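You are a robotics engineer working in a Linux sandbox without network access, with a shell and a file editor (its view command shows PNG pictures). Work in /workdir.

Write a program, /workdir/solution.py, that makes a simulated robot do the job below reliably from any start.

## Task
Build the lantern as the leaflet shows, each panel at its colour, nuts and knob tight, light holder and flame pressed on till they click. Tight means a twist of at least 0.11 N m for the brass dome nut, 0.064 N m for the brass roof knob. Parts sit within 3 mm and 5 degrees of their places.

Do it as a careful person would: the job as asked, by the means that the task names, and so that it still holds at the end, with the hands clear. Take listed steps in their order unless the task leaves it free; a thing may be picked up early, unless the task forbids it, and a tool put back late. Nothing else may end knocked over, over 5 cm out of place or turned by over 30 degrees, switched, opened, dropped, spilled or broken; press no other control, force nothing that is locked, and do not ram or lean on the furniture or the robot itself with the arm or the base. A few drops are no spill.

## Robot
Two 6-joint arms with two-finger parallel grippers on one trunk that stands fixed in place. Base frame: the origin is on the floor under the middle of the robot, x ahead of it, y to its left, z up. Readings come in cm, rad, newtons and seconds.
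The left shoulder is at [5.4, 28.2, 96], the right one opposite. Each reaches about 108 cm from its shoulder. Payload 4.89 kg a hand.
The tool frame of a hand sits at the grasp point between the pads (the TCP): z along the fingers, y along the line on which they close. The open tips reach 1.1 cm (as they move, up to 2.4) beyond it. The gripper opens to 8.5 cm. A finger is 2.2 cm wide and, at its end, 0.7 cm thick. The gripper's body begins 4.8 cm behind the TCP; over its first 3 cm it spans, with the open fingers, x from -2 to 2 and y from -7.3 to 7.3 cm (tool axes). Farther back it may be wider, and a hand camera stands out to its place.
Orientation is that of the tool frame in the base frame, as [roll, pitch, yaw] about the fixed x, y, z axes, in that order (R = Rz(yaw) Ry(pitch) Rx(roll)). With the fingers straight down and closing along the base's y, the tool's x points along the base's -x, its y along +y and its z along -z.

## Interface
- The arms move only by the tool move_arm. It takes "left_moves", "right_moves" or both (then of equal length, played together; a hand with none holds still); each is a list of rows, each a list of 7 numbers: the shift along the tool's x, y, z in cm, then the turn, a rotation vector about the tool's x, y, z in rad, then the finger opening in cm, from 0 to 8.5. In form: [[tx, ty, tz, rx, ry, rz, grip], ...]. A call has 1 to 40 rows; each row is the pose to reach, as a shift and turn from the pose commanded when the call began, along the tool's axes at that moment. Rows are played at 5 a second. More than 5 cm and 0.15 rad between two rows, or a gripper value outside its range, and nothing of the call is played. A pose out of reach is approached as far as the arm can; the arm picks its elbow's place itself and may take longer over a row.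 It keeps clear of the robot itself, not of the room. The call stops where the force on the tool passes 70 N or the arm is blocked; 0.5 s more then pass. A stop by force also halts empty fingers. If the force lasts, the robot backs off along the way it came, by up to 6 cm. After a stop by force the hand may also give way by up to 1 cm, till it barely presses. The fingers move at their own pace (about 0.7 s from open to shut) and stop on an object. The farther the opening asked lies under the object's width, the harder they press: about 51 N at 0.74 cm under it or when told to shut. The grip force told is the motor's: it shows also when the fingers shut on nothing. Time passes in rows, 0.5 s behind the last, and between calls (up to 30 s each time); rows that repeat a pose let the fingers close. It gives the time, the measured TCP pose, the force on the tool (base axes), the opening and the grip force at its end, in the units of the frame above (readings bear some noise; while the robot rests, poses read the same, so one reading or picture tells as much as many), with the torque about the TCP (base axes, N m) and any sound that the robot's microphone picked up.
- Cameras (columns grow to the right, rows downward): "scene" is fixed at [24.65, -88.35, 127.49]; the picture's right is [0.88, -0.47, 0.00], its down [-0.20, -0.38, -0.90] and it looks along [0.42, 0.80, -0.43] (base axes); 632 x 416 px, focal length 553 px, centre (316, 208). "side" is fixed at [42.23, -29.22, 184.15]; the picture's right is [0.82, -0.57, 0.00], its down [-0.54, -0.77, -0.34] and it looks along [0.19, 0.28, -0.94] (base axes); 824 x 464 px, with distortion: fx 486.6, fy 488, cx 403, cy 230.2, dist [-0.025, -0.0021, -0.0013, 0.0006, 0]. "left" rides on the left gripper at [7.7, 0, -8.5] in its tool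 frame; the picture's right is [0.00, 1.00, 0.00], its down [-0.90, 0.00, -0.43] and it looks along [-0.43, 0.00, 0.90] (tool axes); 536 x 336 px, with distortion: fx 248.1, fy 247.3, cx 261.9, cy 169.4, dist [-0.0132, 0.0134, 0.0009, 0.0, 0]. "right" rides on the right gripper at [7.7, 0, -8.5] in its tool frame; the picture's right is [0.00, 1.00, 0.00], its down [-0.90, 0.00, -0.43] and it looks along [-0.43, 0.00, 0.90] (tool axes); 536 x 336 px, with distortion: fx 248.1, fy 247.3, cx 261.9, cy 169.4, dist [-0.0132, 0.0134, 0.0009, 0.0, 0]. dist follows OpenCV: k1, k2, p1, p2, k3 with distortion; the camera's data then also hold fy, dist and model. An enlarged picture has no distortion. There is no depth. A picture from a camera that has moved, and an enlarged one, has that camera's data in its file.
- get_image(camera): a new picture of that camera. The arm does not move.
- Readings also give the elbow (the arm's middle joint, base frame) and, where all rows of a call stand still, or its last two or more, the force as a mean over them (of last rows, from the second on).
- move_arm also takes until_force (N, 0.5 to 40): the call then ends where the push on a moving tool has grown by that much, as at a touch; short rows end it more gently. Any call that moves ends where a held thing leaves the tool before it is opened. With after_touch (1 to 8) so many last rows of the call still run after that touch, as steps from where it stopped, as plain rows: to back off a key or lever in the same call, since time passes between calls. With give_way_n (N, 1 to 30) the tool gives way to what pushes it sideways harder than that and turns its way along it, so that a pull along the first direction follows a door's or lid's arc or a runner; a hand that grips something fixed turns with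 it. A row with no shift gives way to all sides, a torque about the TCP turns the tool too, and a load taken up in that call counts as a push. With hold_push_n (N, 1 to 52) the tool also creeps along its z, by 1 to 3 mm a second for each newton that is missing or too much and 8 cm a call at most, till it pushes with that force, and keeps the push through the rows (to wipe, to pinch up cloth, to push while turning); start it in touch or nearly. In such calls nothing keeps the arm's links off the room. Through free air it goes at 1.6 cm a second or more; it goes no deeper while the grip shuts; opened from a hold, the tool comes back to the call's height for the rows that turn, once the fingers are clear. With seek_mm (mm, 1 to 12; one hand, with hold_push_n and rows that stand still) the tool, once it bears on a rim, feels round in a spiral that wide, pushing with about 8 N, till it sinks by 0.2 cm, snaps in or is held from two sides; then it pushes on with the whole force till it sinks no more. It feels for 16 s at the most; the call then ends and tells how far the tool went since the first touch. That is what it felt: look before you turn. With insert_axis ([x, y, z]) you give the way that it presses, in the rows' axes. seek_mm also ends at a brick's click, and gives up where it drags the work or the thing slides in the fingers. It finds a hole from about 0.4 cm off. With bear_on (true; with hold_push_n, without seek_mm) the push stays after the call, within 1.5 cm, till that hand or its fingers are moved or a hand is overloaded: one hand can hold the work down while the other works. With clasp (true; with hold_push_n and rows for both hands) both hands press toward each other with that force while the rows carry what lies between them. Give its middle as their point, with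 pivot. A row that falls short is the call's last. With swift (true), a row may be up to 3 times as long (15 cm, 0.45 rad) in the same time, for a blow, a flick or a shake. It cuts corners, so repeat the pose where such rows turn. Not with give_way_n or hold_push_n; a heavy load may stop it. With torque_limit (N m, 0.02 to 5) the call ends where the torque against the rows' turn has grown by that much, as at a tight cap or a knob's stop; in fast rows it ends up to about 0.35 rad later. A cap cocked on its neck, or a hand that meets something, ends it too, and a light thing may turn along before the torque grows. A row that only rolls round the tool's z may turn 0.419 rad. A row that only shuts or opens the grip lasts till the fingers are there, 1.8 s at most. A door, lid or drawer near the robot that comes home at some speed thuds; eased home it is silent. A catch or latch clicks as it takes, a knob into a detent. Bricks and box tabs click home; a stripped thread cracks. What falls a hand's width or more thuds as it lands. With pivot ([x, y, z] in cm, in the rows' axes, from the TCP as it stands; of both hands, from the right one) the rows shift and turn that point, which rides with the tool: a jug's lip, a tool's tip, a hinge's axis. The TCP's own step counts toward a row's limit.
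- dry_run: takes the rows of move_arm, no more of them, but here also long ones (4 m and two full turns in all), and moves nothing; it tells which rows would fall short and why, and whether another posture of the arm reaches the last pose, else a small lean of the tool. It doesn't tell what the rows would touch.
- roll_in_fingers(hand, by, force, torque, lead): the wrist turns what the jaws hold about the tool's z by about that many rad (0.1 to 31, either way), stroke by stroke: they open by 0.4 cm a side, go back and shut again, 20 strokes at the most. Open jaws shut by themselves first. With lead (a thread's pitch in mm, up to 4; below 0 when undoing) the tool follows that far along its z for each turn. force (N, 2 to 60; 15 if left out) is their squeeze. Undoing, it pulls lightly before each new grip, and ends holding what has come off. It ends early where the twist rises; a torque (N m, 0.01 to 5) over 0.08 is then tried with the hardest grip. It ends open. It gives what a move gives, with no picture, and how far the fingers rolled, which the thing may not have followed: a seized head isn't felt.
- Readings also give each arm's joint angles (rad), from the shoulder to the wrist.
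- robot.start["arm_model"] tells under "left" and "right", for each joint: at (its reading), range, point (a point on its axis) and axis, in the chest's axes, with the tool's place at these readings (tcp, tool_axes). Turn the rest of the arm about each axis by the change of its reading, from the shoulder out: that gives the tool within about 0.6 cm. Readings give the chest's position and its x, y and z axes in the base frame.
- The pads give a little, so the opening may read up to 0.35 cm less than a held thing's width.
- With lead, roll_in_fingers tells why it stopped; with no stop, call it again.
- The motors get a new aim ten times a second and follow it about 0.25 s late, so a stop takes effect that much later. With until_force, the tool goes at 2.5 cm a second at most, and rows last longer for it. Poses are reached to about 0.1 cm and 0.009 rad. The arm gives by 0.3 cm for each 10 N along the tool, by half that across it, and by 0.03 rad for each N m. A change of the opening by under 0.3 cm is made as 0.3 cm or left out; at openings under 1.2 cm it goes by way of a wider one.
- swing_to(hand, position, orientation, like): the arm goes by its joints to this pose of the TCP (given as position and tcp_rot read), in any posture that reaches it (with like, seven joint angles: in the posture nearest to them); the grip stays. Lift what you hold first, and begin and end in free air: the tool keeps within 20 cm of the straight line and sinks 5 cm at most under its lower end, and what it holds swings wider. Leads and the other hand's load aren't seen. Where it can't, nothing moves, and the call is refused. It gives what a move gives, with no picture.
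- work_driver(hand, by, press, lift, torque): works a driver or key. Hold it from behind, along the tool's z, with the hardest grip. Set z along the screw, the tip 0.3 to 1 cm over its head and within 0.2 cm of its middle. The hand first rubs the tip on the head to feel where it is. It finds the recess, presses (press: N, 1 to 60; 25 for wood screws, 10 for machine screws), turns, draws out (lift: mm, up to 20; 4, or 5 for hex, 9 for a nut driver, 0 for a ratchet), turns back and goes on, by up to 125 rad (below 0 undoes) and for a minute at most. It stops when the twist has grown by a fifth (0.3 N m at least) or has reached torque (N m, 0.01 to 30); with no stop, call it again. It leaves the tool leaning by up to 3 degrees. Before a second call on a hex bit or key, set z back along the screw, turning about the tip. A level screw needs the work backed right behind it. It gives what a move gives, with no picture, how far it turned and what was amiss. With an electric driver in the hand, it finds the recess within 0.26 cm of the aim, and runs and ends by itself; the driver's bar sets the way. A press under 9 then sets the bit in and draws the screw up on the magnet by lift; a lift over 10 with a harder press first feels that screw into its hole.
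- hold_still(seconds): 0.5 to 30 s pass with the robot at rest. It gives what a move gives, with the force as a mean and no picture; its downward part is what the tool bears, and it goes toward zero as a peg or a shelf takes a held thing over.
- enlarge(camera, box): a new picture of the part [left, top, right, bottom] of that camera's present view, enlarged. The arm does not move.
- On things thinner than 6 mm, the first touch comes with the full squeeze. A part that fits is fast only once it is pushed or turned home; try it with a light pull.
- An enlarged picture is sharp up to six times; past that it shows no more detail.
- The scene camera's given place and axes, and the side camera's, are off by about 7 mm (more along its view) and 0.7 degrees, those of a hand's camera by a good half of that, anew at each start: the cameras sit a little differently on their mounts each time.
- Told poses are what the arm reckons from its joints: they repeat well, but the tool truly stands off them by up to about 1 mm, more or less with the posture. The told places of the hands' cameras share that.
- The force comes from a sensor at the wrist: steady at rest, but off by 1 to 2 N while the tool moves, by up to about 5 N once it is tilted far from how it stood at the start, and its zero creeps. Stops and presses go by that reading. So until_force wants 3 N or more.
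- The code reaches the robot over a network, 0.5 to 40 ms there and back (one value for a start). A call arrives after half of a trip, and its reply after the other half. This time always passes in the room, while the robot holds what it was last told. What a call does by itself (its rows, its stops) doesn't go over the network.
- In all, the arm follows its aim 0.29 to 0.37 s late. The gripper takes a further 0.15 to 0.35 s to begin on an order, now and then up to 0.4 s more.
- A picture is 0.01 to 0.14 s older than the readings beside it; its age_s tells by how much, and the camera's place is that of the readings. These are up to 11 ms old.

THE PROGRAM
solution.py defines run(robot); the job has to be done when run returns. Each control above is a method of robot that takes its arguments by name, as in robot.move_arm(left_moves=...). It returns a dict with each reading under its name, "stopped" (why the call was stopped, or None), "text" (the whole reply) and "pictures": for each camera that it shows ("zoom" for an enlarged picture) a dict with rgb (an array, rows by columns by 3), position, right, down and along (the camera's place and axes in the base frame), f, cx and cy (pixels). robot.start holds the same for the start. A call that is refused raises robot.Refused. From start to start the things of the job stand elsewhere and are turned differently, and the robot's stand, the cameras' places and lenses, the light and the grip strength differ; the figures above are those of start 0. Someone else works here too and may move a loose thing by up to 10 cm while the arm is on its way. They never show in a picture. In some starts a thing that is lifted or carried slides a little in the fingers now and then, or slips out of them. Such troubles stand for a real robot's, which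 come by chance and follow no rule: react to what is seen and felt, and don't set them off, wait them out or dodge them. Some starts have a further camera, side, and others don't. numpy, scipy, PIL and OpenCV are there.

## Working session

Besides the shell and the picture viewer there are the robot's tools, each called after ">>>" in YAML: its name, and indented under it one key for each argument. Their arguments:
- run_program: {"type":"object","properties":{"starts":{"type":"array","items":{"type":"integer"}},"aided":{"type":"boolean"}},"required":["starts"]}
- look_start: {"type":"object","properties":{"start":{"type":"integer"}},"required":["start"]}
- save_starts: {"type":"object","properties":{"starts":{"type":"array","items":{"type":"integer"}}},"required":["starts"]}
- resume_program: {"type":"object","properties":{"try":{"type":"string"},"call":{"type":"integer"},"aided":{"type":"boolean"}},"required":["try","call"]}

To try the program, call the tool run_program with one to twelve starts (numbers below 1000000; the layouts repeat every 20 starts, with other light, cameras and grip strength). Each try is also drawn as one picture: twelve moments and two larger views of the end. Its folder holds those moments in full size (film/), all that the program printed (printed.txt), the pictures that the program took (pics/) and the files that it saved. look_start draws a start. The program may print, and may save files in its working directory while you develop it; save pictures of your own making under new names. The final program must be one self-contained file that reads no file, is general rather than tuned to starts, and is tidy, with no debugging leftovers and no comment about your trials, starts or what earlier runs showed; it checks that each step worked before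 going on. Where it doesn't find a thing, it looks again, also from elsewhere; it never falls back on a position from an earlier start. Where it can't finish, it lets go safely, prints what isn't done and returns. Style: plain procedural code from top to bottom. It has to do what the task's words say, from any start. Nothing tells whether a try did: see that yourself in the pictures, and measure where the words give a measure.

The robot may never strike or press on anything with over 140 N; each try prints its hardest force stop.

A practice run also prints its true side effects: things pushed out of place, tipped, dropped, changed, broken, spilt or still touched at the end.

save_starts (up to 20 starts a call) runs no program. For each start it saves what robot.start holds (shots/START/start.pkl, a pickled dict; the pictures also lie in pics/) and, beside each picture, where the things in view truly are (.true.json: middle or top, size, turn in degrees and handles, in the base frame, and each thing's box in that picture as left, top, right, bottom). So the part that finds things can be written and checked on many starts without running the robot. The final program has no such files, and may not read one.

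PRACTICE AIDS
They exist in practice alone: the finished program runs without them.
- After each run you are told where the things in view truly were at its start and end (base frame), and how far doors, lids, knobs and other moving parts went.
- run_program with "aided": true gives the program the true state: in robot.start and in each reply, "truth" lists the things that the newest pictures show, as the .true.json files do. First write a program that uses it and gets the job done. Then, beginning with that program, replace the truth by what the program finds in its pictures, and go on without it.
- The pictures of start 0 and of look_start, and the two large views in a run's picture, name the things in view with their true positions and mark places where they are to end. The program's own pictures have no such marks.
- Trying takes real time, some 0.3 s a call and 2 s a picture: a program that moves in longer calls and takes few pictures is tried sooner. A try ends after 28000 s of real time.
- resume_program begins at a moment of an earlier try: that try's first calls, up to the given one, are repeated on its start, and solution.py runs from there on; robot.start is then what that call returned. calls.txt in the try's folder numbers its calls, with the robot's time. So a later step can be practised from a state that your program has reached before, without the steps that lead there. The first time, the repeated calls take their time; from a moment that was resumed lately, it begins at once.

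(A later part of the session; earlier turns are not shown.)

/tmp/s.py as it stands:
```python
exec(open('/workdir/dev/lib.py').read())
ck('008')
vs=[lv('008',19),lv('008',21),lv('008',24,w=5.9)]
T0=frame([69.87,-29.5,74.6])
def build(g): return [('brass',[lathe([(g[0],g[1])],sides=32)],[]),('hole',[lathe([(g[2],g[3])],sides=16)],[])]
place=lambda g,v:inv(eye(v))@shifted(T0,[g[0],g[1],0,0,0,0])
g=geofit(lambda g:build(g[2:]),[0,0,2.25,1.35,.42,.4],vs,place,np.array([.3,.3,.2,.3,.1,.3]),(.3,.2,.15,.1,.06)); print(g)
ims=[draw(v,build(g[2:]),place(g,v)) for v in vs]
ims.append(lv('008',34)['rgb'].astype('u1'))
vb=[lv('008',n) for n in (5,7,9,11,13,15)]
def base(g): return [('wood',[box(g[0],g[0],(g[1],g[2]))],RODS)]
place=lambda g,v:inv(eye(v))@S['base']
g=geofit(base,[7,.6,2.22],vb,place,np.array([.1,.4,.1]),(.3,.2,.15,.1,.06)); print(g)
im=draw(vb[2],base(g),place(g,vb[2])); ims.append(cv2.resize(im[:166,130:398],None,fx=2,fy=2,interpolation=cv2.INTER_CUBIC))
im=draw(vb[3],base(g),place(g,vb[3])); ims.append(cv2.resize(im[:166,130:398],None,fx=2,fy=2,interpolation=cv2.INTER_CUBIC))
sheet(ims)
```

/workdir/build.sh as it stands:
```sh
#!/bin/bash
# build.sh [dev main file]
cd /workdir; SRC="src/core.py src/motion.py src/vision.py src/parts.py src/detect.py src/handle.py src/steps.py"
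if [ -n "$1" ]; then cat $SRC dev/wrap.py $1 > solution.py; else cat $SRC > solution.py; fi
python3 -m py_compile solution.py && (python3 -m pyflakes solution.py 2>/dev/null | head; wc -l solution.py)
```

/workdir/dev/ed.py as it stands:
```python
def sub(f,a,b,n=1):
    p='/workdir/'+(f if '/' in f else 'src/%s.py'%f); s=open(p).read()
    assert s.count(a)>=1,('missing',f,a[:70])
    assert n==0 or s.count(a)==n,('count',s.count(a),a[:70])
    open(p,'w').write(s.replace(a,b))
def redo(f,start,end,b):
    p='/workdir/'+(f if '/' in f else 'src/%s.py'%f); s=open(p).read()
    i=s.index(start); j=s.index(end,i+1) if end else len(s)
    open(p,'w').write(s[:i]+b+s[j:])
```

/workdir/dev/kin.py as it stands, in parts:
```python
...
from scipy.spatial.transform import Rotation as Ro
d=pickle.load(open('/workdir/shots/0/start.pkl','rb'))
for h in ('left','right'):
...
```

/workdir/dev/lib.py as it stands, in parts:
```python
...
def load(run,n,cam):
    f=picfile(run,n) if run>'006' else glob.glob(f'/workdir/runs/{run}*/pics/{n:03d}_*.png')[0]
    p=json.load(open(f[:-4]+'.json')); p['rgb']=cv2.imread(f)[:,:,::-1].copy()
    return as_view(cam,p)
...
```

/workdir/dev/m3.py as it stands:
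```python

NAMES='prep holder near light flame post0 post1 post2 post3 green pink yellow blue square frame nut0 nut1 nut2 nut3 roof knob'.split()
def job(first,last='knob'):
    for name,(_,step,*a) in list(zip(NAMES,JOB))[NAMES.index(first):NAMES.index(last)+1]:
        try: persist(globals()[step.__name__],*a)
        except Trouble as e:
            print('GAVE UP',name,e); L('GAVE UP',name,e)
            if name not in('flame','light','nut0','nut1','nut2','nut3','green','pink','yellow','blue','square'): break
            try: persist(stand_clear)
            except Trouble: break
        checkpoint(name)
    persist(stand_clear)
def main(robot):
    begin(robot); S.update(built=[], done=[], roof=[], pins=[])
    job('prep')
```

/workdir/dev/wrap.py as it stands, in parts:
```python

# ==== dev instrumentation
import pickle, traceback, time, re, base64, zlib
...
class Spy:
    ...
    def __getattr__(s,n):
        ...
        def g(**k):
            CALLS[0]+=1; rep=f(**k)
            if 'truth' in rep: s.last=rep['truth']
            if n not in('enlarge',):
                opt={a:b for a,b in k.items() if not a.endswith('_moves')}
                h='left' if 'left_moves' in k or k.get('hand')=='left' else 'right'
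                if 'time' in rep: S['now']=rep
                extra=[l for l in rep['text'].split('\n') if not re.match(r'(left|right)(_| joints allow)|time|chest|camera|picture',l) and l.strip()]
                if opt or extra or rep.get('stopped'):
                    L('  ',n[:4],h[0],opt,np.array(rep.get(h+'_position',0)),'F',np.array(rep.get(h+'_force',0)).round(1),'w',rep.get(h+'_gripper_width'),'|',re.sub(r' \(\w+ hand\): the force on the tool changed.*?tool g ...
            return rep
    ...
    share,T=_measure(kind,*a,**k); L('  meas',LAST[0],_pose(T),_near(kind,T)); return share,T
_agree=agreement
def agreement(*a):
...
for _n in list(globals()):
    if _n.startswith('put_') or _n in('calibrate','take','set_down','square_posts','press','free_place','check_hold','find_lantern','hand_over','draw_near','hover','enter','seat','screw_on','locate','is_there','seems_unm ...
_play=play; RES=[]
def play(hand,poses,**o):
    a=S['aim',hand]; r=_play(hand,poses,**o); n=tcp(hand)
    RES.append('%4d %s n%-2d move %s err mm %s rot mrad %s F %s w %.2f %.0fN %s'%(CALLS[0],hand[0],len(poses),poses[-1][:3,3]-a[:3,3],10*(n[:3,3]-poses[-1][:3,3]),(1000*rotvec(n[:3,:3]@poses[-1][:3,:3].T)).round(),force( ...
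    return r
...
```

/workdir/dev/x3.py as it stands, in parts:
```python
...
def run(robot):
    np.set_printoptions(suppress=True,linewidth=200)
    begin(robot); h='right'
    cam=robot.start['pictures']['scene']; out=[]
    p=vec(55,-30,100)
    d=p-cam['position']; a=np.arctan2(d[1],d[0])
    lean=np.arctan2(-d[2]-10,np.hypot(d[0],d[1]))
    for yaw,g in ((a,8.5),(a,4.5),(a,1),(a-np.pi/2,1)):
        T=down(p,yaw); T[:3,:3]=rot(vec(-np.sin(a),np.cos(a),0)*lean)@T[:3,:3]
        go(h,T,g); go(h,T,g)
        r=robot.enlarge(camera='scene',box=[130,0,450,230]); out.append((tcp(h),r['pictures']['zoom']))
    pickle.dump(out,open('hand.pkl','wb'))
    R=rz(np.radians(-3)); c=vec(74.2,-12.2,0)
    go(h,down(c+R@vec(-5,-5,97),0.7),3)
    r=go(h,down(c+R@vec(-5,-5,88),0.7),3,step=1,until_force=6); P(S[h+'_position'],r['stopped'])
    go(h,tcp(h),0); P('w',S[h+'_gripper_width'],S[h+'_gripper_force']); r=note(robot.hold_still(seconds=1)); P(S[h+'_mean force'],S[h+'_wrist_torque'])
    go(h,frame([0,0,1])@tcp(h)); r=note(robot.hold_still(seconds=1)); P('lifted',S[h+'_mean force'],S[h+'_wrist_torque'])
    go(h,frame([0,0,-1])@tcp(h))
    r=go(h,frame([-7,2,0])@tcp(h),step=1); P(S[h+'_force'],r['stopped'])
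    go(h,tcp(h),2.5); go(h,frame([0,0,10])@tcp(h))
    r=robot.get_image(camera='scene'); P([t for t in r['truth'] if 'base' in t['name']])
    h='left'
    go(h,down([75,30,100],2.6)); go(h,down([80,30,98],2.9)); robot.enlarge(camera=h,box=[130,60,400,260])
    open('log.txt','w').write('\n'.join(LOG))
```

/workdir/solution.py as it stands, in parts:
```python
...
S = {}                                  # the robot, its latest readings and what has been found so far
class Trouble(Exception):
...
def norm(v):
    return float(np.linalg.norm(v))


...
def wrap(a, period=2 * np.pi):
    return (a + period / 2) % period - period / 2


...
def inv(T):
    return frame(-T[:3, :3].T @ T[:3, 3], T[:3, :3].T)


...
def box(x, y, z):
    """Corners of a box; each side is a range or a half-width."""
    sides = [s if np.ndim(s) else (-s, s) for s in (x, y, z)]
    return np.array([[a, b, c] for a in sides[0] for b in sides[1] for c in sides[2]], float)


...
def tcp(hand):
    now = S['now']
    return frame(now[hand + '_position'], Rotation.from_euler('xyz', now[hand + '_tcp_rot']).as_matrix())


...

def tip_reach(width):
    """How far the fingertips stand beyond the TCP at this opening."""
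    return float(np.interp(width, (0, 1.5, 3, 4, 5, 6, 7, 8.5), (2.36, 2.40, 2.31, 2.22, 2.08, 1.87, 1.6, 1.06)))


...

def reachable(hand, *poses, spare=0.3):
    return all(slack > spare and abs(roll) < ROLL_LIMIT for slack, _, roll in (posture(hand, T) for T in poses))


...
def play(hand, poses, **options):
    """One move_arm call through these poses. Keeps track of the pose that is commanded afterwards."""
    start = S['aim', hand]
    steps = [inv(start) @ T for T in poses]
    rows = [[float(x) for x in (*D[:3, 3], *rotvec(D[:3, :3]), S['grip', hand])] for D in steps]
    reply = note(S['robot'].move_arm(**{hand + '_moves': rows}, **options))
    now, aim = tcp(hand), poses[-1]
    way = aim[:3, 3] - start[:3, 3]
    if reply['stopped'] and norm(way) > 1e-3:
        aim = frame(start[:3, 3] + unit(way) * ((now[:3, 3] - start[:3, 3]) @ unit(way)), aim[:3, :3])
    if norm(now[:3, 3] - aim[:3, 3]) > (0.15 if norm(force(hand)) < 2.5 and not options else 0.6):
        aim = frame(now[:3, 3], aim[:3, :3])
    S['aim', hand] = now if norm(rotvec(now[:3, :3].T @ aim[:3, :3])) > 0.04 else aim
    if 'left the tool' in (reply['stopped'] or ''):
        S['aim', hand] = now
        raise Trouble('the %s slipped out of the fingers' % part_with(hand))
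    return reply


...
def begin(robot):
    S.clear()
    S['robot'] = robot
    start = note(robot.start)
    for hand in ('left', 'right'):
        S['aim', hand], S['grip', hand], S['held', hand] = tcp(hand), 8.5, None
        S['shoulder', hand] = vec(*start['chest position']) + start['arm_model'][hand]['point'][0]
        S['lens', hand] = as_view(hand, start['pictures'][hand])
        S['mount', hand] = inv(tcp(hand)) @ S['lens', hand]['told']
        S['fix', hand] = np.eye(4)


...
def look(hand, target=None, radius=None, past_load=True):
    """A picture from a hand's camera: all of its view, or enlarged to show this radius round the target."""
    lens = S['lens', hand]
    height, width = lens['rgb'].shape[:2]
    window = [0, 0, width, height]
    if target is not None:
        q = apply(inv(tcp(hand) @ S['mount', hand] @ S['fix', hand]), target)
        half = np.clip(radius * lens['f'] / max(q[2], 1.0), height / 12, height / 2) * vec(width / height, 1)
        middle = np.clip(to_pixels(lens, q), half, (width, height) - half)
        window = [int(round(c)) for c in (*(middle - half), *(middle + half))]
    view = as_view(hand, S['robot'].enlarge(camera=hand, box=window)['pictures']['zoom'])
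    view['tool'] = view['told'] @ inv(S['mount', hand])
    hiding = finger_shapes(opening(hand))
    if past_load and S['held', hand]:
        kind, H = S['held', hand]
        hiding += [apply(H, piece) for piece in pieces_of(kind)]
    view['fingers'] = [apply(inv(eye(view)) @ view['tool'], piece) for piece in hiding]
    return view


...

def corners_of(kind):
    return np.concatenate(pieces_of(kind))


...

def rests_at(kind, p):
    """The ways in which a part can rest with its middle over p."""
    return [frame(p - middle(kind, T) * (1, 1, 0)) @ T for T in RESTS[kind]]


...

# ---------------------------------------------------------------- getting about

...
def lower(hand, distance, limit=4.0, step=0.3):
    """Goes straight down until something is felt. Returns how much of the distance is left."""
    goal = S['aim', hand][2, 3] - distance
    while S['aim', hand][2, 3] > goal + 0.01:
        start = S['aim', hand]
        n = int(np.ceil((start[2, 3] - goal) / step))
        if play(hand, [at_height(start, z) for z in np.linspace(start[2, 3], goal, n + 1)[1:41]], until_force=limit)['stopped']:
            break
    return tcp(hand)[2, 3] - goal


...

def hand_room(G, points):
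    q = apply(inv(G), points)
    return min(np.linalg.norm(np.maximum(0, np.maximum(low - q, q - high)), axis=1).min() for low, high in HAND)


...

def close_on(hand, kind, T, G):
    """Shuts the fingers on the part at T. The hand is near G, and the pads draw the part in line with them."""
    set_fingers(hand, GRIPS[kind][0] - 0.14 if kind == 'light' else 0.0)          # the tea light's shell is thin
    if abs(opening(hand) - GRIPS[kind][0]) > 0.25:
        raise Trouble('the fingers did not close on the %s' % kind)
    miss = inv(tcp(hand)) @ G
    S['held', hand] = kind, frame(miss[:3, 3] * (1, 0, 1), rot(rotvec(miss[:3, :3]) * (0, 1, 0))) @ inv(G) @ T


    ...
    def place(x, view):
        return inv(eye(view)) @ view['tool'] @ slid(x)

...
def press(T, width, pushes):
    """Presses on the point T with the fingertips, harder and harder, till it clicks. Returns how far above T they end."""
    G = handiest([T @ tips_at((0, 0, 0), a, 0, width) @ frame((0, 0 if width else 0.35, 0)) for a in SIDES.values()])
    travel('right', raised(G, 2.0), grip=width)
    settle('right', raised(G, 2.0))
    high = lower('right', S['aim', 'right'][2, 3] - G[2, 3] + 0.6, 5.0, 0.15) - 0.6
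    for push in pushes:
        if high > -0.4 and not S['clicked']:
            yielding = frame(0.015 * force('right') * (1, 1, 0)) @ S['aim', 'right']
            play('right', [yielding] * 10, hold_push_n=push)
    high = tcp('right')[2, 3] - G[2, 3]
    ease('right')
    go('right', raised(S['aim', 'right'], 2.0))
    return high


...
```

>>> run_program:
  starts: [0,1,2,3,4,5,6,11,13,19]
  aided: true

```text
start 0: the program ran to its end; ended at 56 s after 31 calls; force stops 0; side effects: none; picture: runs/014_start0/film.png
truly, at the start (base frame, cm): lantern base middle [74.2, -12.2, 81.9], turned -93.0 degrees; grooved corner post middle [64.6, 19.3, 80.6], turned -84.0 degrees; yellow sun panel middle [75.8, 30.4, 80.5], turned -84.0 degrees; grooved corner post middle [65.2, 12.3, 80.6], turned 6.0 degrees; green leaf panel middle [62.2, 29.1, 80.5], turned -84.0 degrees; grooved corner post middle [73.5, 20.1, 80.6], turned 96.0 degrees; blue wave panel middle [82.5, 31.1, 80.5], turned -84.0 degrees; grooved corner post middle [74.2, 13.2, 80.6], turned -84.0 degrees; pink heart panel middle [69.0, 29.7, 80.5], turned -84.0 degrees; battery tea light middle [69.5, -37.5, 76.1], turned -92.0 degrees; lantern top frame middle [81.4, -33.8, 76.1], turned -92.0 degrees; lantern roof middle [81.0, -48.3, 77.0], turned -92.0 degrees; brass dome nut middle [61.2, -21.6, 74.9], turned -169.0 degrees; brass dome nut middle [62.9, -33.3, 75.5], turned -92.0 degrees; brass dome nut middle [62.7, -38.3, 75.5], turned -92.0 degrees; brass dome nut middle [67.7, -43.1, 75.5], turned -150.0 degrees
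truly, at the end (base frame, cm): lantern base middle [74.2, -12.2, 81.9], turned -93.0 degrees; grooved corner post middle [64.6, 19.3, 80.6], turned -84.0 degrees; yellow sun panel middle [75.8, 30.4, 80.5], turned -84.0 degrees; grooved corner post middle [65.2, 12.3, 80.6], turned 6.0 degrees; green leaf panel middle [62.2, 29.1, 80.5], turned -84.0 degrees; grooved corner post middle [73.5, 20.1, 80.6], turned 96.0 degrees; blue wave panel middle [82.5, 31.1, 80.5], turned -84.0 degrees; grooved corner post middle [74.2, 13.2, 80.6], turned -84.0 degrees; pink heart panel middle [69.0, 29.7, 80.5], turned -84.0 degrees; battery tea light middle [69.5, -37.5, 76.1], turned -92.0 degrees; lantern top frame middle [81.4, -33.8, 76.1], turned -92.0 degrees; lantern roof middle [81.0, -48.3, 77.0], turned -92.0 degrees; brass dome nut middle [61.2, -21.6, 74.9], turned -169.0 degrees; brass dome nut middle [62.9, -33.3, 75.5], turned -92.0 degrees; brass dome nut middle [62.7, -38.3, 75.5], turned -92.0 degrees; brass dome nut middle [67.7, -43.1, 75.5], turned -150.0 degrees
FAILED result = getattr(arr, method)(*args, **kwds)
numpy._core._exceptions._UFuncOutputCastingError: Cannot cast ufunc 'multiply' output from dtype('float64') to dtype('bool') with casting rule 'same_kind'

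calls 31 cpu 11 real 72

start 1: the program ran to its end; ended at 64 s after 31 calls; force stops 0; side effects: none; picture: runs/014_start1/film.png
truly, at the start (base frame, cm): lantern base middle [86.2, -17.1, 81.9], turned -100.0 degrees; grooved corner post middle [75.6, 11.5, 80.6], turned -90.0 degrees; yellow sun panel middle [87.8, 21.5, 80.5], turned -90.0 degrees; grooved corner post middle [75.6, 4.5, 80.6], turned 0.0 degrees; green leaf panel middle [74.2, 21.5, 80.5], turned -90.0 degrees; grooved corner post middle [84.6, 11.5, 80.6], turned 90.0 degrees; blue wave panel middle [94.6, 21.5, 80.5], turned -90.0 degrees; grooved corner post middle [84.6, 4.5, 80.6], turned -90.0 degrees; pink heart panel middle [81.0, 21.5, 80.5], turned -90.0 degrees; battery tea light middle [77.7, -42.8, 76.1], turned -37.0 degrees; lantern top frame middle [91.2, -37.6, 76.1], turned -95.0 degrees; lantern roof middle [90.0, -52.0, 77.0], turned -95.0 degrees; brass dome nut middle [73.2, -31.1, 75.5], turned -95.0 degrees; brass dome nut middle [72.8, -36.1, 75.5], turned -95.0 degrees; brass dome nut middle [70.7, -42.1, 75.5], turned 9.0 degrees; brass dome nut middle [72.0, -46.0, 75.5], turned -95.0 degrees
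truly, at the end (base frame, cm): lantern base middle [86.2, -17.1, 81.9], turned -100.0 degrees; grooved corner post middle [75.6, 11.5, 80.6], turned -90.0 degrees; yellow sun panel middle [87.8, 21.5, 80.5], turned -90.0 degrees; grooved corner post middle [75.6, 4.5, 80.6], turned 0.0 degrees; green leaf panel middle [74.2, 21.5, 80.5], turned -90.0 degrees; grooved corner post middle [84.6, 11.5, 80.6], turned 90.0 degrees; blue wave panel middle [94.6, 21.5, 80.5], turned -90.0 degrees; grooved corner post middle [84.6, 4.5, 80.6], turned -90.0 degrees; pink heart panel middle [81.0, 21.5, 80.5], turned -90.0 degrees; battery tea light middle [77.7, -42.8, 76.1], turned -37.0 degrees; lantern top frame middle [91.2, -37.6, 76.1], turned -95.0 degrees; lantern roof middle [90.0, -52.0, 77.0], turned -95.0 degrees; brass dome nut middle [73.2, -31.1, 75.5], turned -95.0 degrees; brass dome nut middle [72.8, -36.1, 75.5], turned -95.0 degrees; brass dome nut middle [70.7, -42.1, 75.5], turned 9.0 degrees; brass dome nut middle [72.0, -46.0, 75.5], turned -95.0 degrees
FAILED result = getattr(arr, method)(*args, **kwds)
numpy._core._exceptions._UFuncOutputCastingError: Cannot cast ufunc 'multiply' output from dtype('float64') to dtype('bool') with casting rule 'same_kind'

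calls 31 cpu 16 real 88

start 2: the program ran to its end; ended at 56 s after 31 calls; force stops 0; side effects: none; picture: runs/014_start2/film.png
truly, at the start (base frame, cm): lantern base middle [76.2, -16.1, 81.9], turned -88.0 degrees; grooved corner post middle [64.5, 15.2, 80.6], turned -96.0 degrees; yellow sun panel middle [77.6, 23.9, 80.5], turned -96.0 degrees; grooved corner post middle [63.8, 8.2, 80.6], turned -6.0 degrees; green leaf panel middle [64.1, 25.3, 80.5], turned -96.0 degrees; grooved corner post middle [73.4, 14.3, 80.6], turned 84.0 degrees; blue wave panel middle [84.4, 23.3, 80.5], turned -96.0 degrees; grooved corner post middle [72.8, 7.3, 80.6], turned -96.0 degrees; pink heart panel middle [70.9, 24.6, 80.5], turned -96.0 degrees; battery tea light middle [69.2, -41.2, 76.1], turned -86.0 degrees; lantern top frame middle [80.7, -36.3, 76.1], turned -86.0 degrees; lantern roof middle [84.1, -50.9, 77.0], turned -111.0 degrees; brass dome nut middle [61.8, -32.7, 75.5], turned -86.0 degrees; brass dome nut middle [59.8, -39.3, 75.5], turned 94.0 degrees; brass dome nut middle [64.4, -40.9, 75.5], turned -114.0 degrees; brass dome nut middle [67.5, -45.9, 75.5], turned 99.0 degrees
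truly, at the end (base frame, cm): lantern base middle [76.2, -16.1, 81.9], turned -88.0 degrees; grooved corner post middle [64.5, 15.2, 80.6], turned -96.0 degrees; yellow sun panel middle [77.6, 23.9, 80.5], turned -96.0 degrees; grooved corner post middle [63.8, 8.2, 80.6], turned -6.0 degrees; green leaf panel middle [64.1, 25.3, 80.5], turned -96.0 degrees; grooved corner post middle [73.4, 14.3, 80.6], turned 84.0 degrees; blue wave panel middle [84.4, 23.3, 80.5], turned -96.0 degrees; grooved corner post middle [72.8, 7.3, 80.6], turned -96.0 degrees; pink heart panel middle [70.9, 24.6, 80.5], turned -96.0 degrees; battery tea light middle [69.2, -41.2, 76.1], turned -86.0 degrees; lantern top frame middle [80.7, -36.3, 76.1], turned -86.0 degrees; lantern roof middle [84.1, -50.9, 77.0], turned -111.0 degrees; brass dome nut middle [61.8, -32.7, 75.5], turned -86.0 degrees; brass dome nut middle [59.8, -39.3, 75.5], turned 94.0 degrees; brass dome nut middle [64.4, -40.9, 75.5], turned -114.0 degrees; brass dome nut middle [67.5, -45.9, 75.5], turned 99.0 degrees
FAILED result = getattr(arr, method)(*args, **kwds)
numpy._core._exceptions._UFuncOutputCastingError: Cannot cast ufunc 'multiply' output from dtype('float64') to dtype('bool') with casting rule 'same_kind'

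calls 31 cpu 10 real 70

start 3: the program ran to its end; ended at 56 s after 31 calls; force stops 0; side effects: none; picture: runs/014_start3/film.png
truly, at the start (base frame, cm): lantern base middle [70.8, -22.2, 81.9], turned -75.0 degrees; grooved corner post middle [60.7, 8.6, 80.6], turned -94.0 degrees; yellow sun panel middle [73.7, 17.6, 80.5], turned -94.0 degrees; grooved corner post middle [60.2, 1.6, 80.6], turned -4.0 degrees; green leaf panel middle [60.1, 18.7, 80.5], turned -94.0 degrees; grooved corner post middle [69.7, 7.9, 80.6], turned 86.0 degrees; blue wave panel middle [80.5, 17.1, 80.5], turned -94.0 degrees; grooved corner post middle [69.2, 0.9, 80.6], turned -94.0 degrees; pink heart panel middle [66.9, 18.2, 80.5], turned -94.0 degrees; battery tea light middle [64.6, -47.0, 76.1], turned -88.0 degrees; lantern top frame middle [76.3, -42.5, 76.1], turned -88.0 degrees; lantern roof middle [76.8, -57.0, 77.0], turned -88.0 degrees; brass dome nut middle [58.9, -39.2, 75.5], turned 133.0 degrees; brass dome nut middle [57.8, -43.2, 75.5], turned -88.0 degrees; brass dome nut middle [58.0, -48.2, 75.5], turned -88.0 degrees; brass dome nut middle [58.2, -53.2, 75.5], turned -88.0 degrees
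truly, at the end (base frame, cm): lantern base middle [70.8, -22.2, 81.9], turned -75.0 degrees; grooved corner post middle [60.7, 8.6, 80.6], turned -94.0 degrees; yellow sun panel middle [73.7, 17.6, 80.5], turned -94.0 degrees; grooved corner post middle [60.2, 1.6, 80.6], turned -4.0 degrees; green leaf panel middle [60.1, 18.7, 80.5], turned -94.0 degrees; grooved corner post middle [69.7, 7.9, 80.6], turned 86.0 degrees; blue wave panel middle [80.5, 17.1, 80.5], turned -94.0 degrees; grooved corner post middle [69.2, 0.9, 80.6], turned -94.0 degrees; pink heart panel middle [66.9, 18.2, 80.5], turned -94.0 degrees; battery tea light middle [64.6, -47.0, 76.1], turned -88.0 degrees; lantern top frame middle [76.3, -42.5, 76.1], turned -88.0 degrees; lantern roof middle [76.8, -57.0, 77.0], turned -88.0 degrees; brass dome nut middle [58.9, -39.2, 75.5], turned 133.0 degrees; brass dome nut middle [57.8, -43.2, 75.5], turned -88.0 degrees; brass dome nut middle [58.0, -48.2, 75.5], turned -88.0 degrees; brass dome nut middle [58.2, -53.2, 75.5], turned -88.0 degrees
FAILED result = getattr(arr, method)(*args, **kwds)
numpy._core._exceptions._UFuncOutputCastingError: Cannot cast ufunc 'multiply' output from dtype('float64') to dtype('bool') with casting rule 'same_kind'

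calls 31 cpu 11 real 74

start 4: the program ran to its end; ended at 57 s after 31 calls; force stops 0; side effects: none; picture: runs/014_start4/film.png
truly, at the start (base frame, cm): lantern base middle [71.9, -16.5, 81.9], turned -93.0 degrees; grooved corner post middle [61.5, 13.6, 80.6], turned -89.0 degrees; yellow sun panel middle [73.5, 23.8, 80.5], turned -89.0 degrees; grooved corner post middle [61.6, 6.6, 80.6], turned 1.0 degrees; green leaf panel middle [59.9, 23.5, 80.5], turned -89.0 degrees; grooved corner post middle [70.5, 13.8, 80.6], turned 91.0 degrees; blue wave panel middle [80.3, 24.0, 80.5], turned -89.0 degrees; grooved corner post middle [70.6, 6.8, 80.6], turned -89.0 degrees; pink heart panel middle [66.7, 23.7, 80.5], turned -89.0 degrees; battery tea light middle [64.8, -40.8, 76.1], turned -86.0 degrees; lantern top frame middle [76.3, -35.9, 76.1], turned -86.0 degrees; lantern roof middle [77.3, -50.4, 77.0], turned -86.0 degrees; brass dome nut middle [59.0, -30.0, 75.5], turned 20.0 degrees; brass dome nut middle [58.2, -39.8, 75.5], turned 27.0 degrees; brass dome nut middle [57.9, -44.4, 75.5], turned -173.0 degrees; brass dome nut middle [61.4, -49.4, 75.5], turned -40.0 degrees
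truly, at the end (base frame, cm): lantern base middle [71.9, -16.5, 81.9], turned -93.0 degrees; grooved corner post middle [61.5, 13.6, 80.6], turned -89.0 degrees; yellow sun panel middle [73.5, 23.8, 80.5], turned -89.0 degrees; grooved corner post middle [61.6, 6.6, 80.6], turned 1.0 degrees; green leaf panel middle [59.9, 23.5, 80.5], turned -89.0 degrees; grooved corner post middle [70.5, 13.8, 80.6], turned 91.0 degrees; blue wave panel middle [80.3, 24.0, 80.5], turned -89.0 degrees; grooved corner post middle [70.6, 6.8, 80.6], turned -89.0 degrees; pink heart panel middle [66.7, 23.7, 80.5], turned -89.0 degrees; battery tea light middle [64.8, -40.8, 76.1], turned -86.0 degrees; lantern top frame middle [76.3, -35.9, 76.1], turned -86.0 degrees; lantern roof middle [77.3, -50.4, 77.0], turned -86.0 degrees; brass dome nut middle [59.0, -30.0, 75.5], turned 20.0 degrees; brass dome nut middle [58.2, -39.8, 75.5], turned 27.0 degrees; brass dome nut middle [57.9, -44.4, 75.5], turned -173.0 degrees; brass dome nut middle [61.4, -49.4, 75.5], turned -40.0 degrees
FAILED result = getattr(arr, method)(*args, **kwds)
numpy._core._exceptions._UFuncOutputCastingError: Cannot cast ufunc 'multiply' output from dtype('float64') to dtype('bool') with casting rule 'same_kind'

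calls 31 cpu 11 real 79

start 5: the program ran to its end; ended at 60 s after 31 calls; force stops 0; side effects: none; picture: runs/014_start5/film.png
truly, at the start (base frame, cm): lantern base middle [75.3, -20.9, 81.9], turned -86.0 degrees; grooved corner post middle [63.4, 7.5, 80.6], turned -89.0 degrees; yellow sun panel middle [75.4, 17.8, 80.5], turned -89.0 degrees; grooved corner post middle [63.5, 0.5, 80.6], turned 1.0 degrees; green leaf panel middle [61.8, 17.5, 80.5], turned -89.0 degrees; grooved corner post middle [72.4, 7.7, 80.6], turned 91.0 degrees; blue wave panel middle [82.2, 17.9, 80.5], turned -89.0 degrees; grooved corner post middle [72.5, 0.7, 80.6], turned -89.0 degrees; pink heart panel middle [68.6, 17.6, 80.5], turned -89.0 degrees; battery tea light middle [71.3, -44.9, 76.1], turned -91.0 degrees; lantern top frame middle [83.1, -41.1, 76.1], turned -91.0 degrees; lantern roof middle [87.5, -53.8, 77.0], turned 87.0 degrees; brass dome nut middle [63.6, -37.0, 75.5], turned -173.0 degrees; brass dome nut middle [64.6, -40.8, 75.5], turned -91.0 degrees; brass dome nut middle [66.5, -49.9, 75.5], turned 58.0 degrees; brass dome nut middle [61.8, -52.0, 75.5], turned 13.0 degrees
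truly, at the end (base frame, cm): lantern base middle [75.3, -20.9, 81.9], turned -86.0 degrees; grooved corner post middle [63.4, 7.5, 80.6], turned -89.0 degrees; yellow sun panel middle [75.4, 17.8, 80.5], turned -89.0 degrees; grooved corner post middle [63.5, 0.5, 80.6], turned 1.0 degrees; green leaf panel middle [61.8, 17.5, 80.5], turned -89.0 degrees; grooved corner post middle [72.4, 7.7, 80.6], turned 91.0 degrees; blue wave panel middle [82.2, 17.9, 80.5], turned -89.0 degrees; grooved corner post middle [72.5, 0.7, 80.6], turned -89.0 degrees; pink heart panel middle [68.6, 17.6, 80.5], turned -89.0 degrees; battery tea light middle [71.3, -44.9, 76.1], turned -91.0 degrees; lantern top frame middle [83.1, -41.1, 76.1], turned -91.0 degrees; lantern roof middle [87.5, -53.8, 77.0], turned 87.0 degrees; brass dome nut middle [63.6, -37.0, 75.5], turned -173.0 degrees; brass dome nut middle [64.6, -40.8, 75.5], turned -91.0 degrees; brass dome nut middle [66.5, -49.9, 75.5], turned 58.0 degrees; brass dome nut middle [61.8, -52.0, 75.5], turned 13.0 degrees
FAILED result = getattr(arr, method)(*args, **kwds)
numpy._core._exceptions._UFuncOutputCastingError: Cannot cast ufunc 'multiply' output from dtype('float64') to dtype('bool') with casting rule 'same_kind'

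calls 31 cpu 12 real 85

start 6: the program ran to its end; ended at 60 s after 31 calls; force stops 0; side effects: none; picture: runs/014_start6/film.png
truly, at the start (base frame, cm): lantern base middle [81.0, -12.5, 81.9], turned -90.0 degrees; grooved corner post middle [68.8, 18.7, 80.6], turned -90.0 degrees; yellow sun panel middle [81.1, 28.6, 80.5], turned -90.0 degrees; grooved corner post middle [68.8, 11.7, 80.6], turned 0.0 degrees; green leaf panel middle [67.5, 28.7, 80.5], turned -90.0 degrees; grooved corner post middle [77.8, 18.6, 80.6], turned 90.0 degrees; blue wave panel middle [87.9, 28.5, 80.5], turned -90.0 degrees; grooved corner post middle [77.8, 11.6, 80.6], turned -90.0 degrees; pink heart panel middle [74.3, 28.6, 80.5], turned -90.0 degrees; battery tea light middle [74.8, -37.5, 76.1], turned -90.0 degrees; lantern top frame middle [89.5, -30.1, 76.0], turned 86.0 degrees; lantern roof middle [88.8, -45.1, 77.0], turned -13.0 degrees; brass dome nut middle [68.1, -28.5, 75.5], turned -90.0 degrees; brass dome nut middle [65.9, -32.8, 75.5], turned -134.0 degrees; brass dome nut middle [68.1, -38.5, 75.5], turned -90.0 degrees; brass dome nut middle [68.1, -43.5, 75.5], turned -90.0 degrees
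truly, at the end (base frame, cm): lantern base middle [81.0, -12.5, 81.9], turned -90.0 degrees; grooved corner post middle [68.8, 18.7, 80.6], turned -90.0 degrees; yellow sun panel middle [81.1, 28.6, 80.5], turned -90.0 degrees; grooved corner post middle [68.8, 11.7, 80.6], turned 0.0 degrees; green leaf panel middle [67.5, 28.7, 80.5], turned -90.0 degrees; grooved corner post middle [77.8, 18.6, 80.6], turned 90.0 degrees; blue wave panel middle [87.9, 28.5, 80.5], turned -90.0 degrees; grooved corner post middle [77.8, 11.6, 80.6], turned -90.0 degrees; pink heart panel middle [74.3, 28.6, 80.5], turned -90.0 degrees; battery tea light middle [74.8, -37.5, 76.1], turned -90.0 degrees; lantern top frame middle [89.5, -30.1, 76.0], turned 86.0 degrees; lantern roof middle [88.8, -45.1, 77.0], turned -13.0 degrees; brass dome nut middle [68.1, -28.5, 75.5], turned -90.0 degrees; brass dome nut middle [65.9, -32.8, 75.5], turned -134.0 degrees; brass dome nut middle [68.1, -38.5, 75.5], turned -90.0 degrees; brass dome nut middle [68.1, -43.5, 75.5], turned -90.0 degrees
FAILED result = getattr(arr, method)(*args, **kwds)
numpy._core._exceptions._UFuncOutputCastingError: Cannot cast ufunc 'multiply' output from dtype('float64') to dtype('bool') with casting rule 'same_kind'

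calls 31 cpu 15 real 72

start 11: the program ran to its end; ended at 57 s after 31 calls; force stops 0; side effects: none; picture: runs/014_start11/film.png
truly, at the start (base frame, cm): lantern base middle [72.0, -8.7, 81.9], turned -89.0 degrees; grooved corner post middle [58.9, 23.4, 80.6], turned -90.0 degrees; yellow sun panel middle [71.1, 33.4, 80.5], turned -90.0 degrees; grooved corner post middle [58.9, 16.4, 80.6], turned 0.0 degrees; green leaf panel middle [57.5, 33.4, 80.5], turned -90.0 degrees; grooved corner post middle [67.9, 23.4, 80.6], turned 90.0 degrees; blue wave panel middle [77.9, 33.4, 80.5], turned -90.0 degrees; grooved corner post middle [67.9, 16.4, 80.6], turned -90.0 degrees; pink heart panel middle [64.3, 33.4, 80.5], turned -90.0 degrees; battery tea light middle [64.0, -30.8, 76.1], turned -91.0 degrees; lantern top frame middle [75.8, -26.9, 76.1], turned -91.0 degrees; lantern roof middle [74.7, -41.9, 77.0], turned -157.0 degrees; brass dome nut middle [58.6, -19.7, 75.5], turned 59.0 degrees; brass dome nut middle [57.3, -26.7, 75.5], turned -91.0 degrees; brass dome nut middle [57.3, -31.7, 75.5], turned -91.0 degrees; brass dome nut middle [57.2, -36.7, 75.5], turned -91.0 degrees
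truly, at the end (base frame, cm): lantern base middle [72.0, -8.7, 81.9], turned -89.0 degrees; grooved corner post middle [58.9, 23.4, 80.6], turned -90.0 degrees; yellow sun panel middle [71.1, 33.4, 80.5], turned -90.0 degrees; grooved corner post middle [58.9, 16.4, 80.6], turned 0.0 degrees; green leaf panel middle [57.5, 33.4, 80.5], turned -90.0 degrees; grooved corner post middle [67.9, 23.4, 80.6], turned 90.0 degrees; blue wave panel middle [77.9, 33.4, 80.5], turned -90.0 degrees; grooved corner post middle [67.9, 16.4, 80.6], turned -90.0 degrees; pink heart panel middle [64.3, 33.4, 80.5], turned -90.0 degrees; battery tea light middle [64.0, -30.8, 76.1], turned -91.0 degrees; lantern top frame middle [75.8, -26.9, 76.1], turned -91.0 degrees; lantern roof middle [74.7, -41.9, 77.0], turned -157.0 degrees; brass dome nut middle [58.6, -19.7, 75.5], turned 59.0 degrees; brass dome nut middle [57.3, -26.7, 75.5], turned -91.0 degrees; brass dome nut middle [57.3, -31.7, 75.5], turned -91.0 degrees; brass dome nut middle [57.2, -36.7, 75.5], turned -91.0 degrees
FAILED result = getattr(arr, method)(*args, **kwds)
numpy._core._exceptions._UFuncOutputCastingError: Cannot cast ufunc 'multiply' output from dtype('float64') to dtype('bool') with casting rule 'same_kind'

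calls 31 cpu 11 real 78

start 13: the program ran to its end; ended at 56 s after 31 calls; force stops 0; side effects: none; picture: runs/014_start13/film.png
truly, at the start (base frame, cm): lantern base middle [71.8, -7.5, 81.9], turned -97.0 degrees; grooved corner post middle [60.4, 26.1, 80.6], turned -96.0 degrees; yellow sun panel middle [73.6, 34.8, 80.5], turned -96.0 degrees; grooved corner post middle [59.7, 19.2, 80.6], turned -6.0 degrees; green leaf panel middle [60.0, 36.2, 80.5], turned -96.0 degrees; grooved corner post middle [69.3, 25.2, 80.6], turned 84.0 degrees; blue wave panel middle [80.3, 34.1, 80.5], turned -96.0 degrees; grooved corner post middle [68.6, 18.3, 80.6], turned -96.0 degrees; pink heart panel middle [66.8, 35.5, 80.5], turned -96.0 degrees; battery tea light middle [64.8, -32.5, 76.1], turned -90.0 degrees; lantern top frame middle [76.6, -28.5, 76.1], turned -90.0 degrees; lantern roof middle [76.6, -43.0, 77.0], turned -90.0 degrees; brass dome nut middle [53.2, -18.4, 74.9], turned -4.0 degrees; brass dome nut middle [58.1, -28.5, 75.5], turned -90.0 degrees; brass dome nut middle [58.1, -33.5, 75.5], turned -90.0 degrees; brass dome nut middle [58.1, -38.5, 75.5], turned -90.0 degrees
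truly, at the end (base frame, cm): lantern base middle [71.8, -7.5, 81.9], turned -97.0 degrees; grooved corner post middle [60.4, 26.1, 80.6], turned -96.0 degrees; yellow sun panel middle [73.6, 34.8, 80.5], turned -96.0 degrees; grooved corner post middle [59.7, 19.2, 80.6], turned -6.0 degrees; green leaf panel middle [60.0, 36.2, 80.5], turned -96.0 degrees; grooved corner post middle [69.3, 25.2, 80.6], turned 84.0 degrees; blue wave panel middle [80.3, 34.1, 80.5], turned -96.0 degrees; grooved corner post middle [68.6, 18.3, 80.6], turned -96.0 degrees; pink heart panel middle [66.8, 35.5, 80.5], turned -96.0 degrees; battery tea light middle [64.8, -32.5, 76.1], turned -90.0 degrees; lantern top frame middle [76.6, -28.5, 76.1], turned -90.0 degrees; lantern roof middle [76.6, -43.0, 77.0], turned -90.0 degrees; brass dome nut middle [53.2, -18.4, 74.9], turned -4.0 degrees; brass dome nut middle [58.1, -28.5, 75.5], turned -90.0 degrees; brass dome nut middle [58.1, -33.5, 75.5], turned -90.0 degrees; brass dome nut middle [58.1, -38.5, 75.5], turned -90.0 degrees
FAILED result = getattr(arr, method)(*args, **kwds)
numpy._core._exceptions._UFuncOutputCastingError: Cannot cast ufunc 'multiply' output from dtype('float64') to dtype('bool') with casting rule 'same_kind'

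calls 31 cpu 12 real 66

start 19: the program ran to its end; ended at 61 s after 31 calls; force stops 0; side effects: none; picture: runs/014_start19/film.png
truly, at the start (base frame, cm): lantern base middle [86.4, -13.0, 81.9], turned -93.0 degrees; grooved corner post middle [74.3, 19.6, 80.6], turned -87.0 degrees; yellow sun panel middle [86.0, 30.2, 80.5], turned -87.0 degrees; grooved corner post middle [74.6, 12.6, 80.6], turned 3.0 degrees; green leaf panel middle [72.4, 29.5, 80.5], turned -87.0 degrees; grooved corner post middle [83.2, 20.0, 80.6], turned 93.0 degrees; blue wave panel middle [92.8, 30.5, 80.5], turned -87.0 degrees; grooved corner post middle [83.6, 13.0, 80.6], turned -87.0 degrees; pink heart panel middle [79.2, 29.8, 80.5], turned -87.0 degrees; battery tea light middle [78.6, -36.1, 76.1], turned 1.0 degrees; lantern top frame middle [91.6, -33.5, 76.1], turned -90.0 degrees; lantern roof middle [91.6, -48.0, 77.0], turned -90.0 degrees; brass dome nut middle [68.1, -24.6, 74.9], turned 110.0 degrees; brass dome nut middle [73.2, -31.9, 75.5], turned 73.0 degrees; brass dome nut middle [71.7, -39.9, 75.5], turned -112.0 degrees; brass dome nut middle [75.2, -46.0, 75.5], turned -173.0 degrees
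truly, at the end (base frame, cm): lantern base middle [86.4, -13.0, 81.9], turned -93.0 degrees; grooved corner post middle [74.3, 19.6, 80.6], turned -87.0 degrees; yellow sun panel middle [86.0, 30.2, 80.5], turned -87.0 degrees; grooved corner post middle [74.6, 12.6, 80.6], turned 3.0 degrees; green leaf panel middle [72.4, 29.5, 80.5], turned -87.0 degrees; grooved corner post middle [83.2, 20.0, 80.6], turned 93.0 degrees; blue wave panel middle [92.8, 30.5, 80.5], turned -87.0 degrees; grooved corner post middle [83.6, 13.0, 80.6], turned -87.0 degrees; pink heart panel middle [79.2, 29.8, 80.5], turned -87.0 degrees; battery tea light middle [78.6, -36.1, 76.1], turned 1.0 degrees; lantern top frame middle [91.6, -33.5, 76.1], turned -90.0 degrees; lantern roof middle [91.6, -48.0, 77.0], turned -90.0 degrees; brass dome nut middle [68.1, -24.6, 74.9], turned 110.0 degrees; brass dome nut middle [73.2, -31.9, 75.5], turned 73.0 degrees; brass dome nut middle [71.7, -39.9, 75.5], turned -112.0 degrees; brass dome nut middle [75.2, -46.0, 75.5], turned -173.0 degrees
FAILED result = getattr(arr, method)(*args, **kwds)
numpy._core._exceptions._UFuncOutputCastingError: Cannot cast ufunc 'multiply' output from dtype('float64') to dtype('bool') with casting rule 'same_kind'

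calls 31 cpu 16 real 90
```

```bash
cd /workdir && tail -22 runs/014_start0/log.txt | cut -c1-160; ls shots | head -3; ls shots/0
```

```text
  File "solution.py", line 1573, in job
    try: persist(globals()[step.__name__],*a)
         ~~~~~~~^^^^^^^^^^^^^^^^^^^^^^^^^^^^^
  File "solution.py", line 1437, in persist
    return step(*arguments)
  File "solution.py", line 1543, in g
    try: r=f(*a,**k)
           ~^^^^^^^^
  File "solution.py", line 1266, in put_holder
    if not is_there('holder', on_base(BASE_FLOOR + 0.1)):
           ~~~~~~~~^^^^^^^^^^^^^^^^^^^^^^^^^^^^^^^^^^^^^
  File "solution.py", line 1546, in g
    elif isinstance(r,(bool,np.bool_,float)): L('  ->',n,np.round(r,2))
                                                         ~~~~~~~~^^^^^
    return _wrapfunc(a, 'round', decimals=decimals, out=out)
    return _wrapit(obj, method, *args, **kwds)
    result = getattr(arr, method)(*args, **kwds)
numpy._core._exceptions._UFuncOutputCastingError: Cannot cast ufunc 'multiply' output from dtype('float64') to dtype('bool') with casting rule 'same_kind'

0
1
10
pics
start.pkl
```

```bash
cd /workdir && python3 - <<'E'
exec(open('/workdir/dev/ed.py').read())
sub('dev/wrap.py',"L('  ->',n,np.round(r,2))","L('  ->',n,round(float(r),2))")
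E
cat > smoke.py <<'E'
"""runs solution.py on a mock robot to catch plain programming errors; smoke.py [trouble rate] [seeds]"""
import sys,os,pickle,random,inspect,numpy as np,io,contextlib
from scipy.spatial.transform import Rotation
rate=float(sys.argv[1]) if len(sys.argv)>1 else 0; seeds=int(sys.argv[2]) if len(sys.argv)>2 else 1
src=open('/workdir/solution.py').read(); os.makedirs('/tmp/smoke',exist_ok=True); os.chdir('/tmp/smoke')
hit=set()
def tracer(fr,ev,arg):
    if fr.f_code.co_filename!='solution.py' or fr.f_code.co_name in FAST: return None
    def loc(fr,ev,arg):
        hit.add(fr.f_lineno); return loc
    return loc
FAST={'vec','norm','unit','wrap','rot','rotvec','rz','frame','inv','apply','bearing','level','posture','<genexpr>','<lambda>','reachable','hand_room','down','middle','corners_of','pieces_of','tips_at','tip_reach','sample','raised','shifted'}
def callers(): 
    f=sys._getframe(); out=[]
    while f: out.append(f); f=f.f_back
    return out
for seed in range(seeds):
    rnd=random.Random(seed); G={}; exec(compile(src,'solution.py','exec'),G); S=G['S']
    frame,apply,rz,vec=G['frame'],G['apply'],G['rz'],G['vec']
    start=pickle.load(open('/workdir/shots/0/start.pkl','rb')); B=vec(74+8*(seed%2),-12,74)
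    class Fake:
        class Refused(Exception): pass
        def __init__(s):
            s.start=start; s.T={h:frame(start[h+'_position'],Rotation.from_euler('xyz',start[h+'_tcp_rot']).as_matrix()) for h in('left','right')}
            s.w={'left':8.5,'right':8.5}; s.hold={'left':0,'right':0}; s.t=0
        def rep(s,stopped=None,text=''):
            s.t+=1; r={'time':s.t,'stopped':stopped,'text':text,'pictures':{}}
            for h,T in s.T.items():
                r.update({h+'_position':list(T[:3,3]),h+'_tcp_rot':list(Rotation.from_matrix(T[:3,:3]).as_euler('xyz')),h+'_gripper_width':s.w[h],h+'_force':[0,0,0],h+'_gripper_force':0,h+'_wrist_torque':[0,0,0]})
            return r
        def move_arm(s,**k):
            stop=None; fs=callers(); names=[f.f_code.co_name for f in fs]
            for h in('left','right'):
                rows=k.get(h+'_moves')
                if not rows: continue
                assert 1<=len(rows)<=40 and all(type(x) is float for r in rows for x in r),rows
                prev=np.zeros(7)
                for r in np.array(rows):
                    assert np.linalg.norm(r[:3]-prev[:3])<=5 and (Rotation.from_rotvec(r[3:6]).inv()*Rotation.from_rotvec(prev[3:6])).magnitude()<=.1501 and 0<=r[6]<=8.5,(r,prev); prev=r
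                r=np.array(rows[-1])
                if 'until_force' in k and 'lower' in names:
                    up=fs[names.index('lower')+1]; n=up.f_code.co_name
                    if n in('set_down','press') or n=='seat' and 'twist' in up.f_locals or rnd.random()<rate*3:
                        stop='touch'; r[:3]*=max(0,1-.6/max(np.linalg.norm(r[:3]),.6))
                s.T[h]=s.T[h]@frame(r[:3],G['rot'](r[3:6]))
                if 'close_on' in names and fs[names.index('close_on')].f_locals['hand']==h: s.hold[h]=G['GRIPS'][fs[names.index('close_on')].f_locals['kind']][0]
                if r[6]>s.hold[h]+.1: s.hold[h]=0
                if s.hold[h] and S['held',h] and rnd.random()<rate: s.hold[h]=0; stop='the held thing left the tool'
                s.w[h]=max(r[6],s.hold[h])
            return s.rep(stop,'heard: snap' if k.get('hold_push_n',0)>20 else '')
        def roll_in_fingers(s,**k):
            s.hold['right']=0; s.w['right']=2.6
            return s.rep(None if rnd.random()<.4 else 'the twist at the wrist rose to the torque asked for')
        def hold_still(s,**k): return s.rep()
        def enlarge(s,camera,box):
            assert 0<=box[0]<box[2]<=536 and 0<=box[1]<box[3]<=336,box
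            r=s.rep(); E=s.T[camera]@S['mount',camera]
            r['pictures']['zoom']=dict(rgb=np.full((84,134,3),120,'u1'),position=E[:3,3],right=E[:3,0],down=E[:3,1],along=E[:3,2],f=62,cx=67,cy=42); return r
    def fit(model,place,spread,views,reaches=None,x=None):
        for v in views:
            T=place(np.zeros(len(spread)),v); G['outline'](v,model[0][1],model[0][2],T)
        return np.zeros(len(spread)),(.9 if rnd.random()>rate else .1)
    AT={'base':(0,0),'holder':(-6,-16),'light':(-5,-25),'flame':(0,-32),'post':(-10,25),'frame':(7,-21),'roof':(7,-36),'nut':(-11,-21),'knob':(-6,-40),'green':(-12,41),'pink':(-5,41),'yellow':(2,41),'blue':(8,41)}
    def detect(view,kind,centre,radius):
        p=B+(*AT[kind],0 if kind=='base' else .6)
        if kind=='post' and rnd.random()<.4: p=p+(0,12,0)
        return [(.8,G['rests_at'](kind,p)[0])] if rnd.random()>rate else []
    def match(view,kind,rests,half): return [(.8,rests[0])]
    def agreement(kind,T,views):
        fs=callers(); want=next(f for f in fs if f.f_code.co_name=='examine').f_locals['kind']
        return .7*(kind==want)+rnd.random()*.1+.07*(T[2,2]>.5)*(1 if kind in('flame','knob','nut') else 3)
    for n,f in dict(fit=fit,detect=detect,match=match,agreement=agreement).items():
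        G[{'fit':'_fit','detect':'_detect','agreement':'_agree'}.get(n,n) if '_fit' in G else n]=f
    if '_fit' in G: G['cv2'].imwrite=lambda *a:0
    sys.settrace(tracer)
    try: G['run'](Fake())
    finally: sys.settrace(None)
    if '_fit' in G and 'Traceback' in open('log.txt').read(): print(open('log.txt').read()[-900:])
L=src.split('\n'); a=next(i for i,l in enumerate(L) if 'getting about' in l); b=next((i for i,l in enumerate(L) if 'dev instrumentation' in l),len(L))
import dis,types
lines=set()
def walk(c):
    if c.co_name not in FAST and c.co_name!='<module>': lines.update(l for _,_,l in c.co_lines() if l and l!=c.co_firstlineno)
    if c.co_name not in FAST:
        for k in c.co_consts:
            if isinstance(k,types.CodeType): walk(k)
walk(compile(src,'solution.py','exec'))
for i in sorted(lines-hit):
    if a<i<=b and 'raise Trouble' not in L[i-1]: print('not run',i,L[i-1].strip()[:90])
E
./build.sh dev/m3.py; time python3 smoke.py 0 1 2>&1 | tail -40
```

```text
1583 solution.py
not run 1289 set_fingers('right', width + 1.2)
not run 1290 find_lantern()
not run 1339 S['last'] = None
not run 1352 for a, T in twisted:
not run 1353 square = frame(T[:3, 3], post_place(a)[:3, :3])
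not run 1354 G = handiest([square @ tips_at((*xy, POST_HEIGHT - 1.0), yaw + b, 0, 2.2)
not run 1355 for xy, yaw in (((0, 1.55), QUARTER), ((-1.55, 0), 0)) for b in (0, np.pi)])
not run 1356 travel('right', raised(G, 3.5), grip=3.0)
not run 1357 settle('right', raised(G, 3.5))
not run 1358 if lower('right', 3.5) < 0.3:
not run 1359 set_fingers('right', 2.0)
not run 1360 set_fingers('right', 3.0)
not run 1378 width, height = GRIPS[kind]
not run 1379 G = handiest(all_round(frame(vec(*top[:2], T[2, 3])) @ tips_at((height + 0.25) * UP, 0, 0,
not run 1380 travel('right', raised(G, 2.5), grip=width + 1.2)
not run 1381 lower('right', 2.5)
not run 1421 for hand in ('right', 'left'):
not run 1422 if not S['held', hand] and S['grip', hand] < opening(hand) + 0.1:
not run 1423 set_fingers(hand, min(8.5, opening(hand) + 1.2))
not run 1424 rise(hand)
not run 1425 park('left')
not run 1434 back_off()
not run 1435 if 'leaflet' in S:
not run 1436 find_lantern()
not run 1438 except (Trouble, S['robot'].Refused) as error:
not run 1439 trouble = str(error)
not run 1456 set_down(hand)
not run 1469 begin(robot)
not run 1470 S.update(built=[], done=[], roof=[], pins=[])
not run 1471 for number, (_, step, *arguments) in enumerate(JOB):
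not run 1472 try:
not run 1473 persist(step, *arguments)
not run 1474 except Trouble as trouble:
not run 1475 print('Stopped: %s. Not done: %s.' % (trouble, ', '.join(name for name, *_ in JOB[number:]
not run 1476 break
not run 1478 print('The lantern is built.')
not run 1479 try:
not run 1480 persist(stand_clear)
not run 1481 except Trouble as trouble:
not run 1482 print('The hands could not be taken away: %s.' % trouble)
real	0m3.114s
user	0m3.217s
sys	0m0.092s
```

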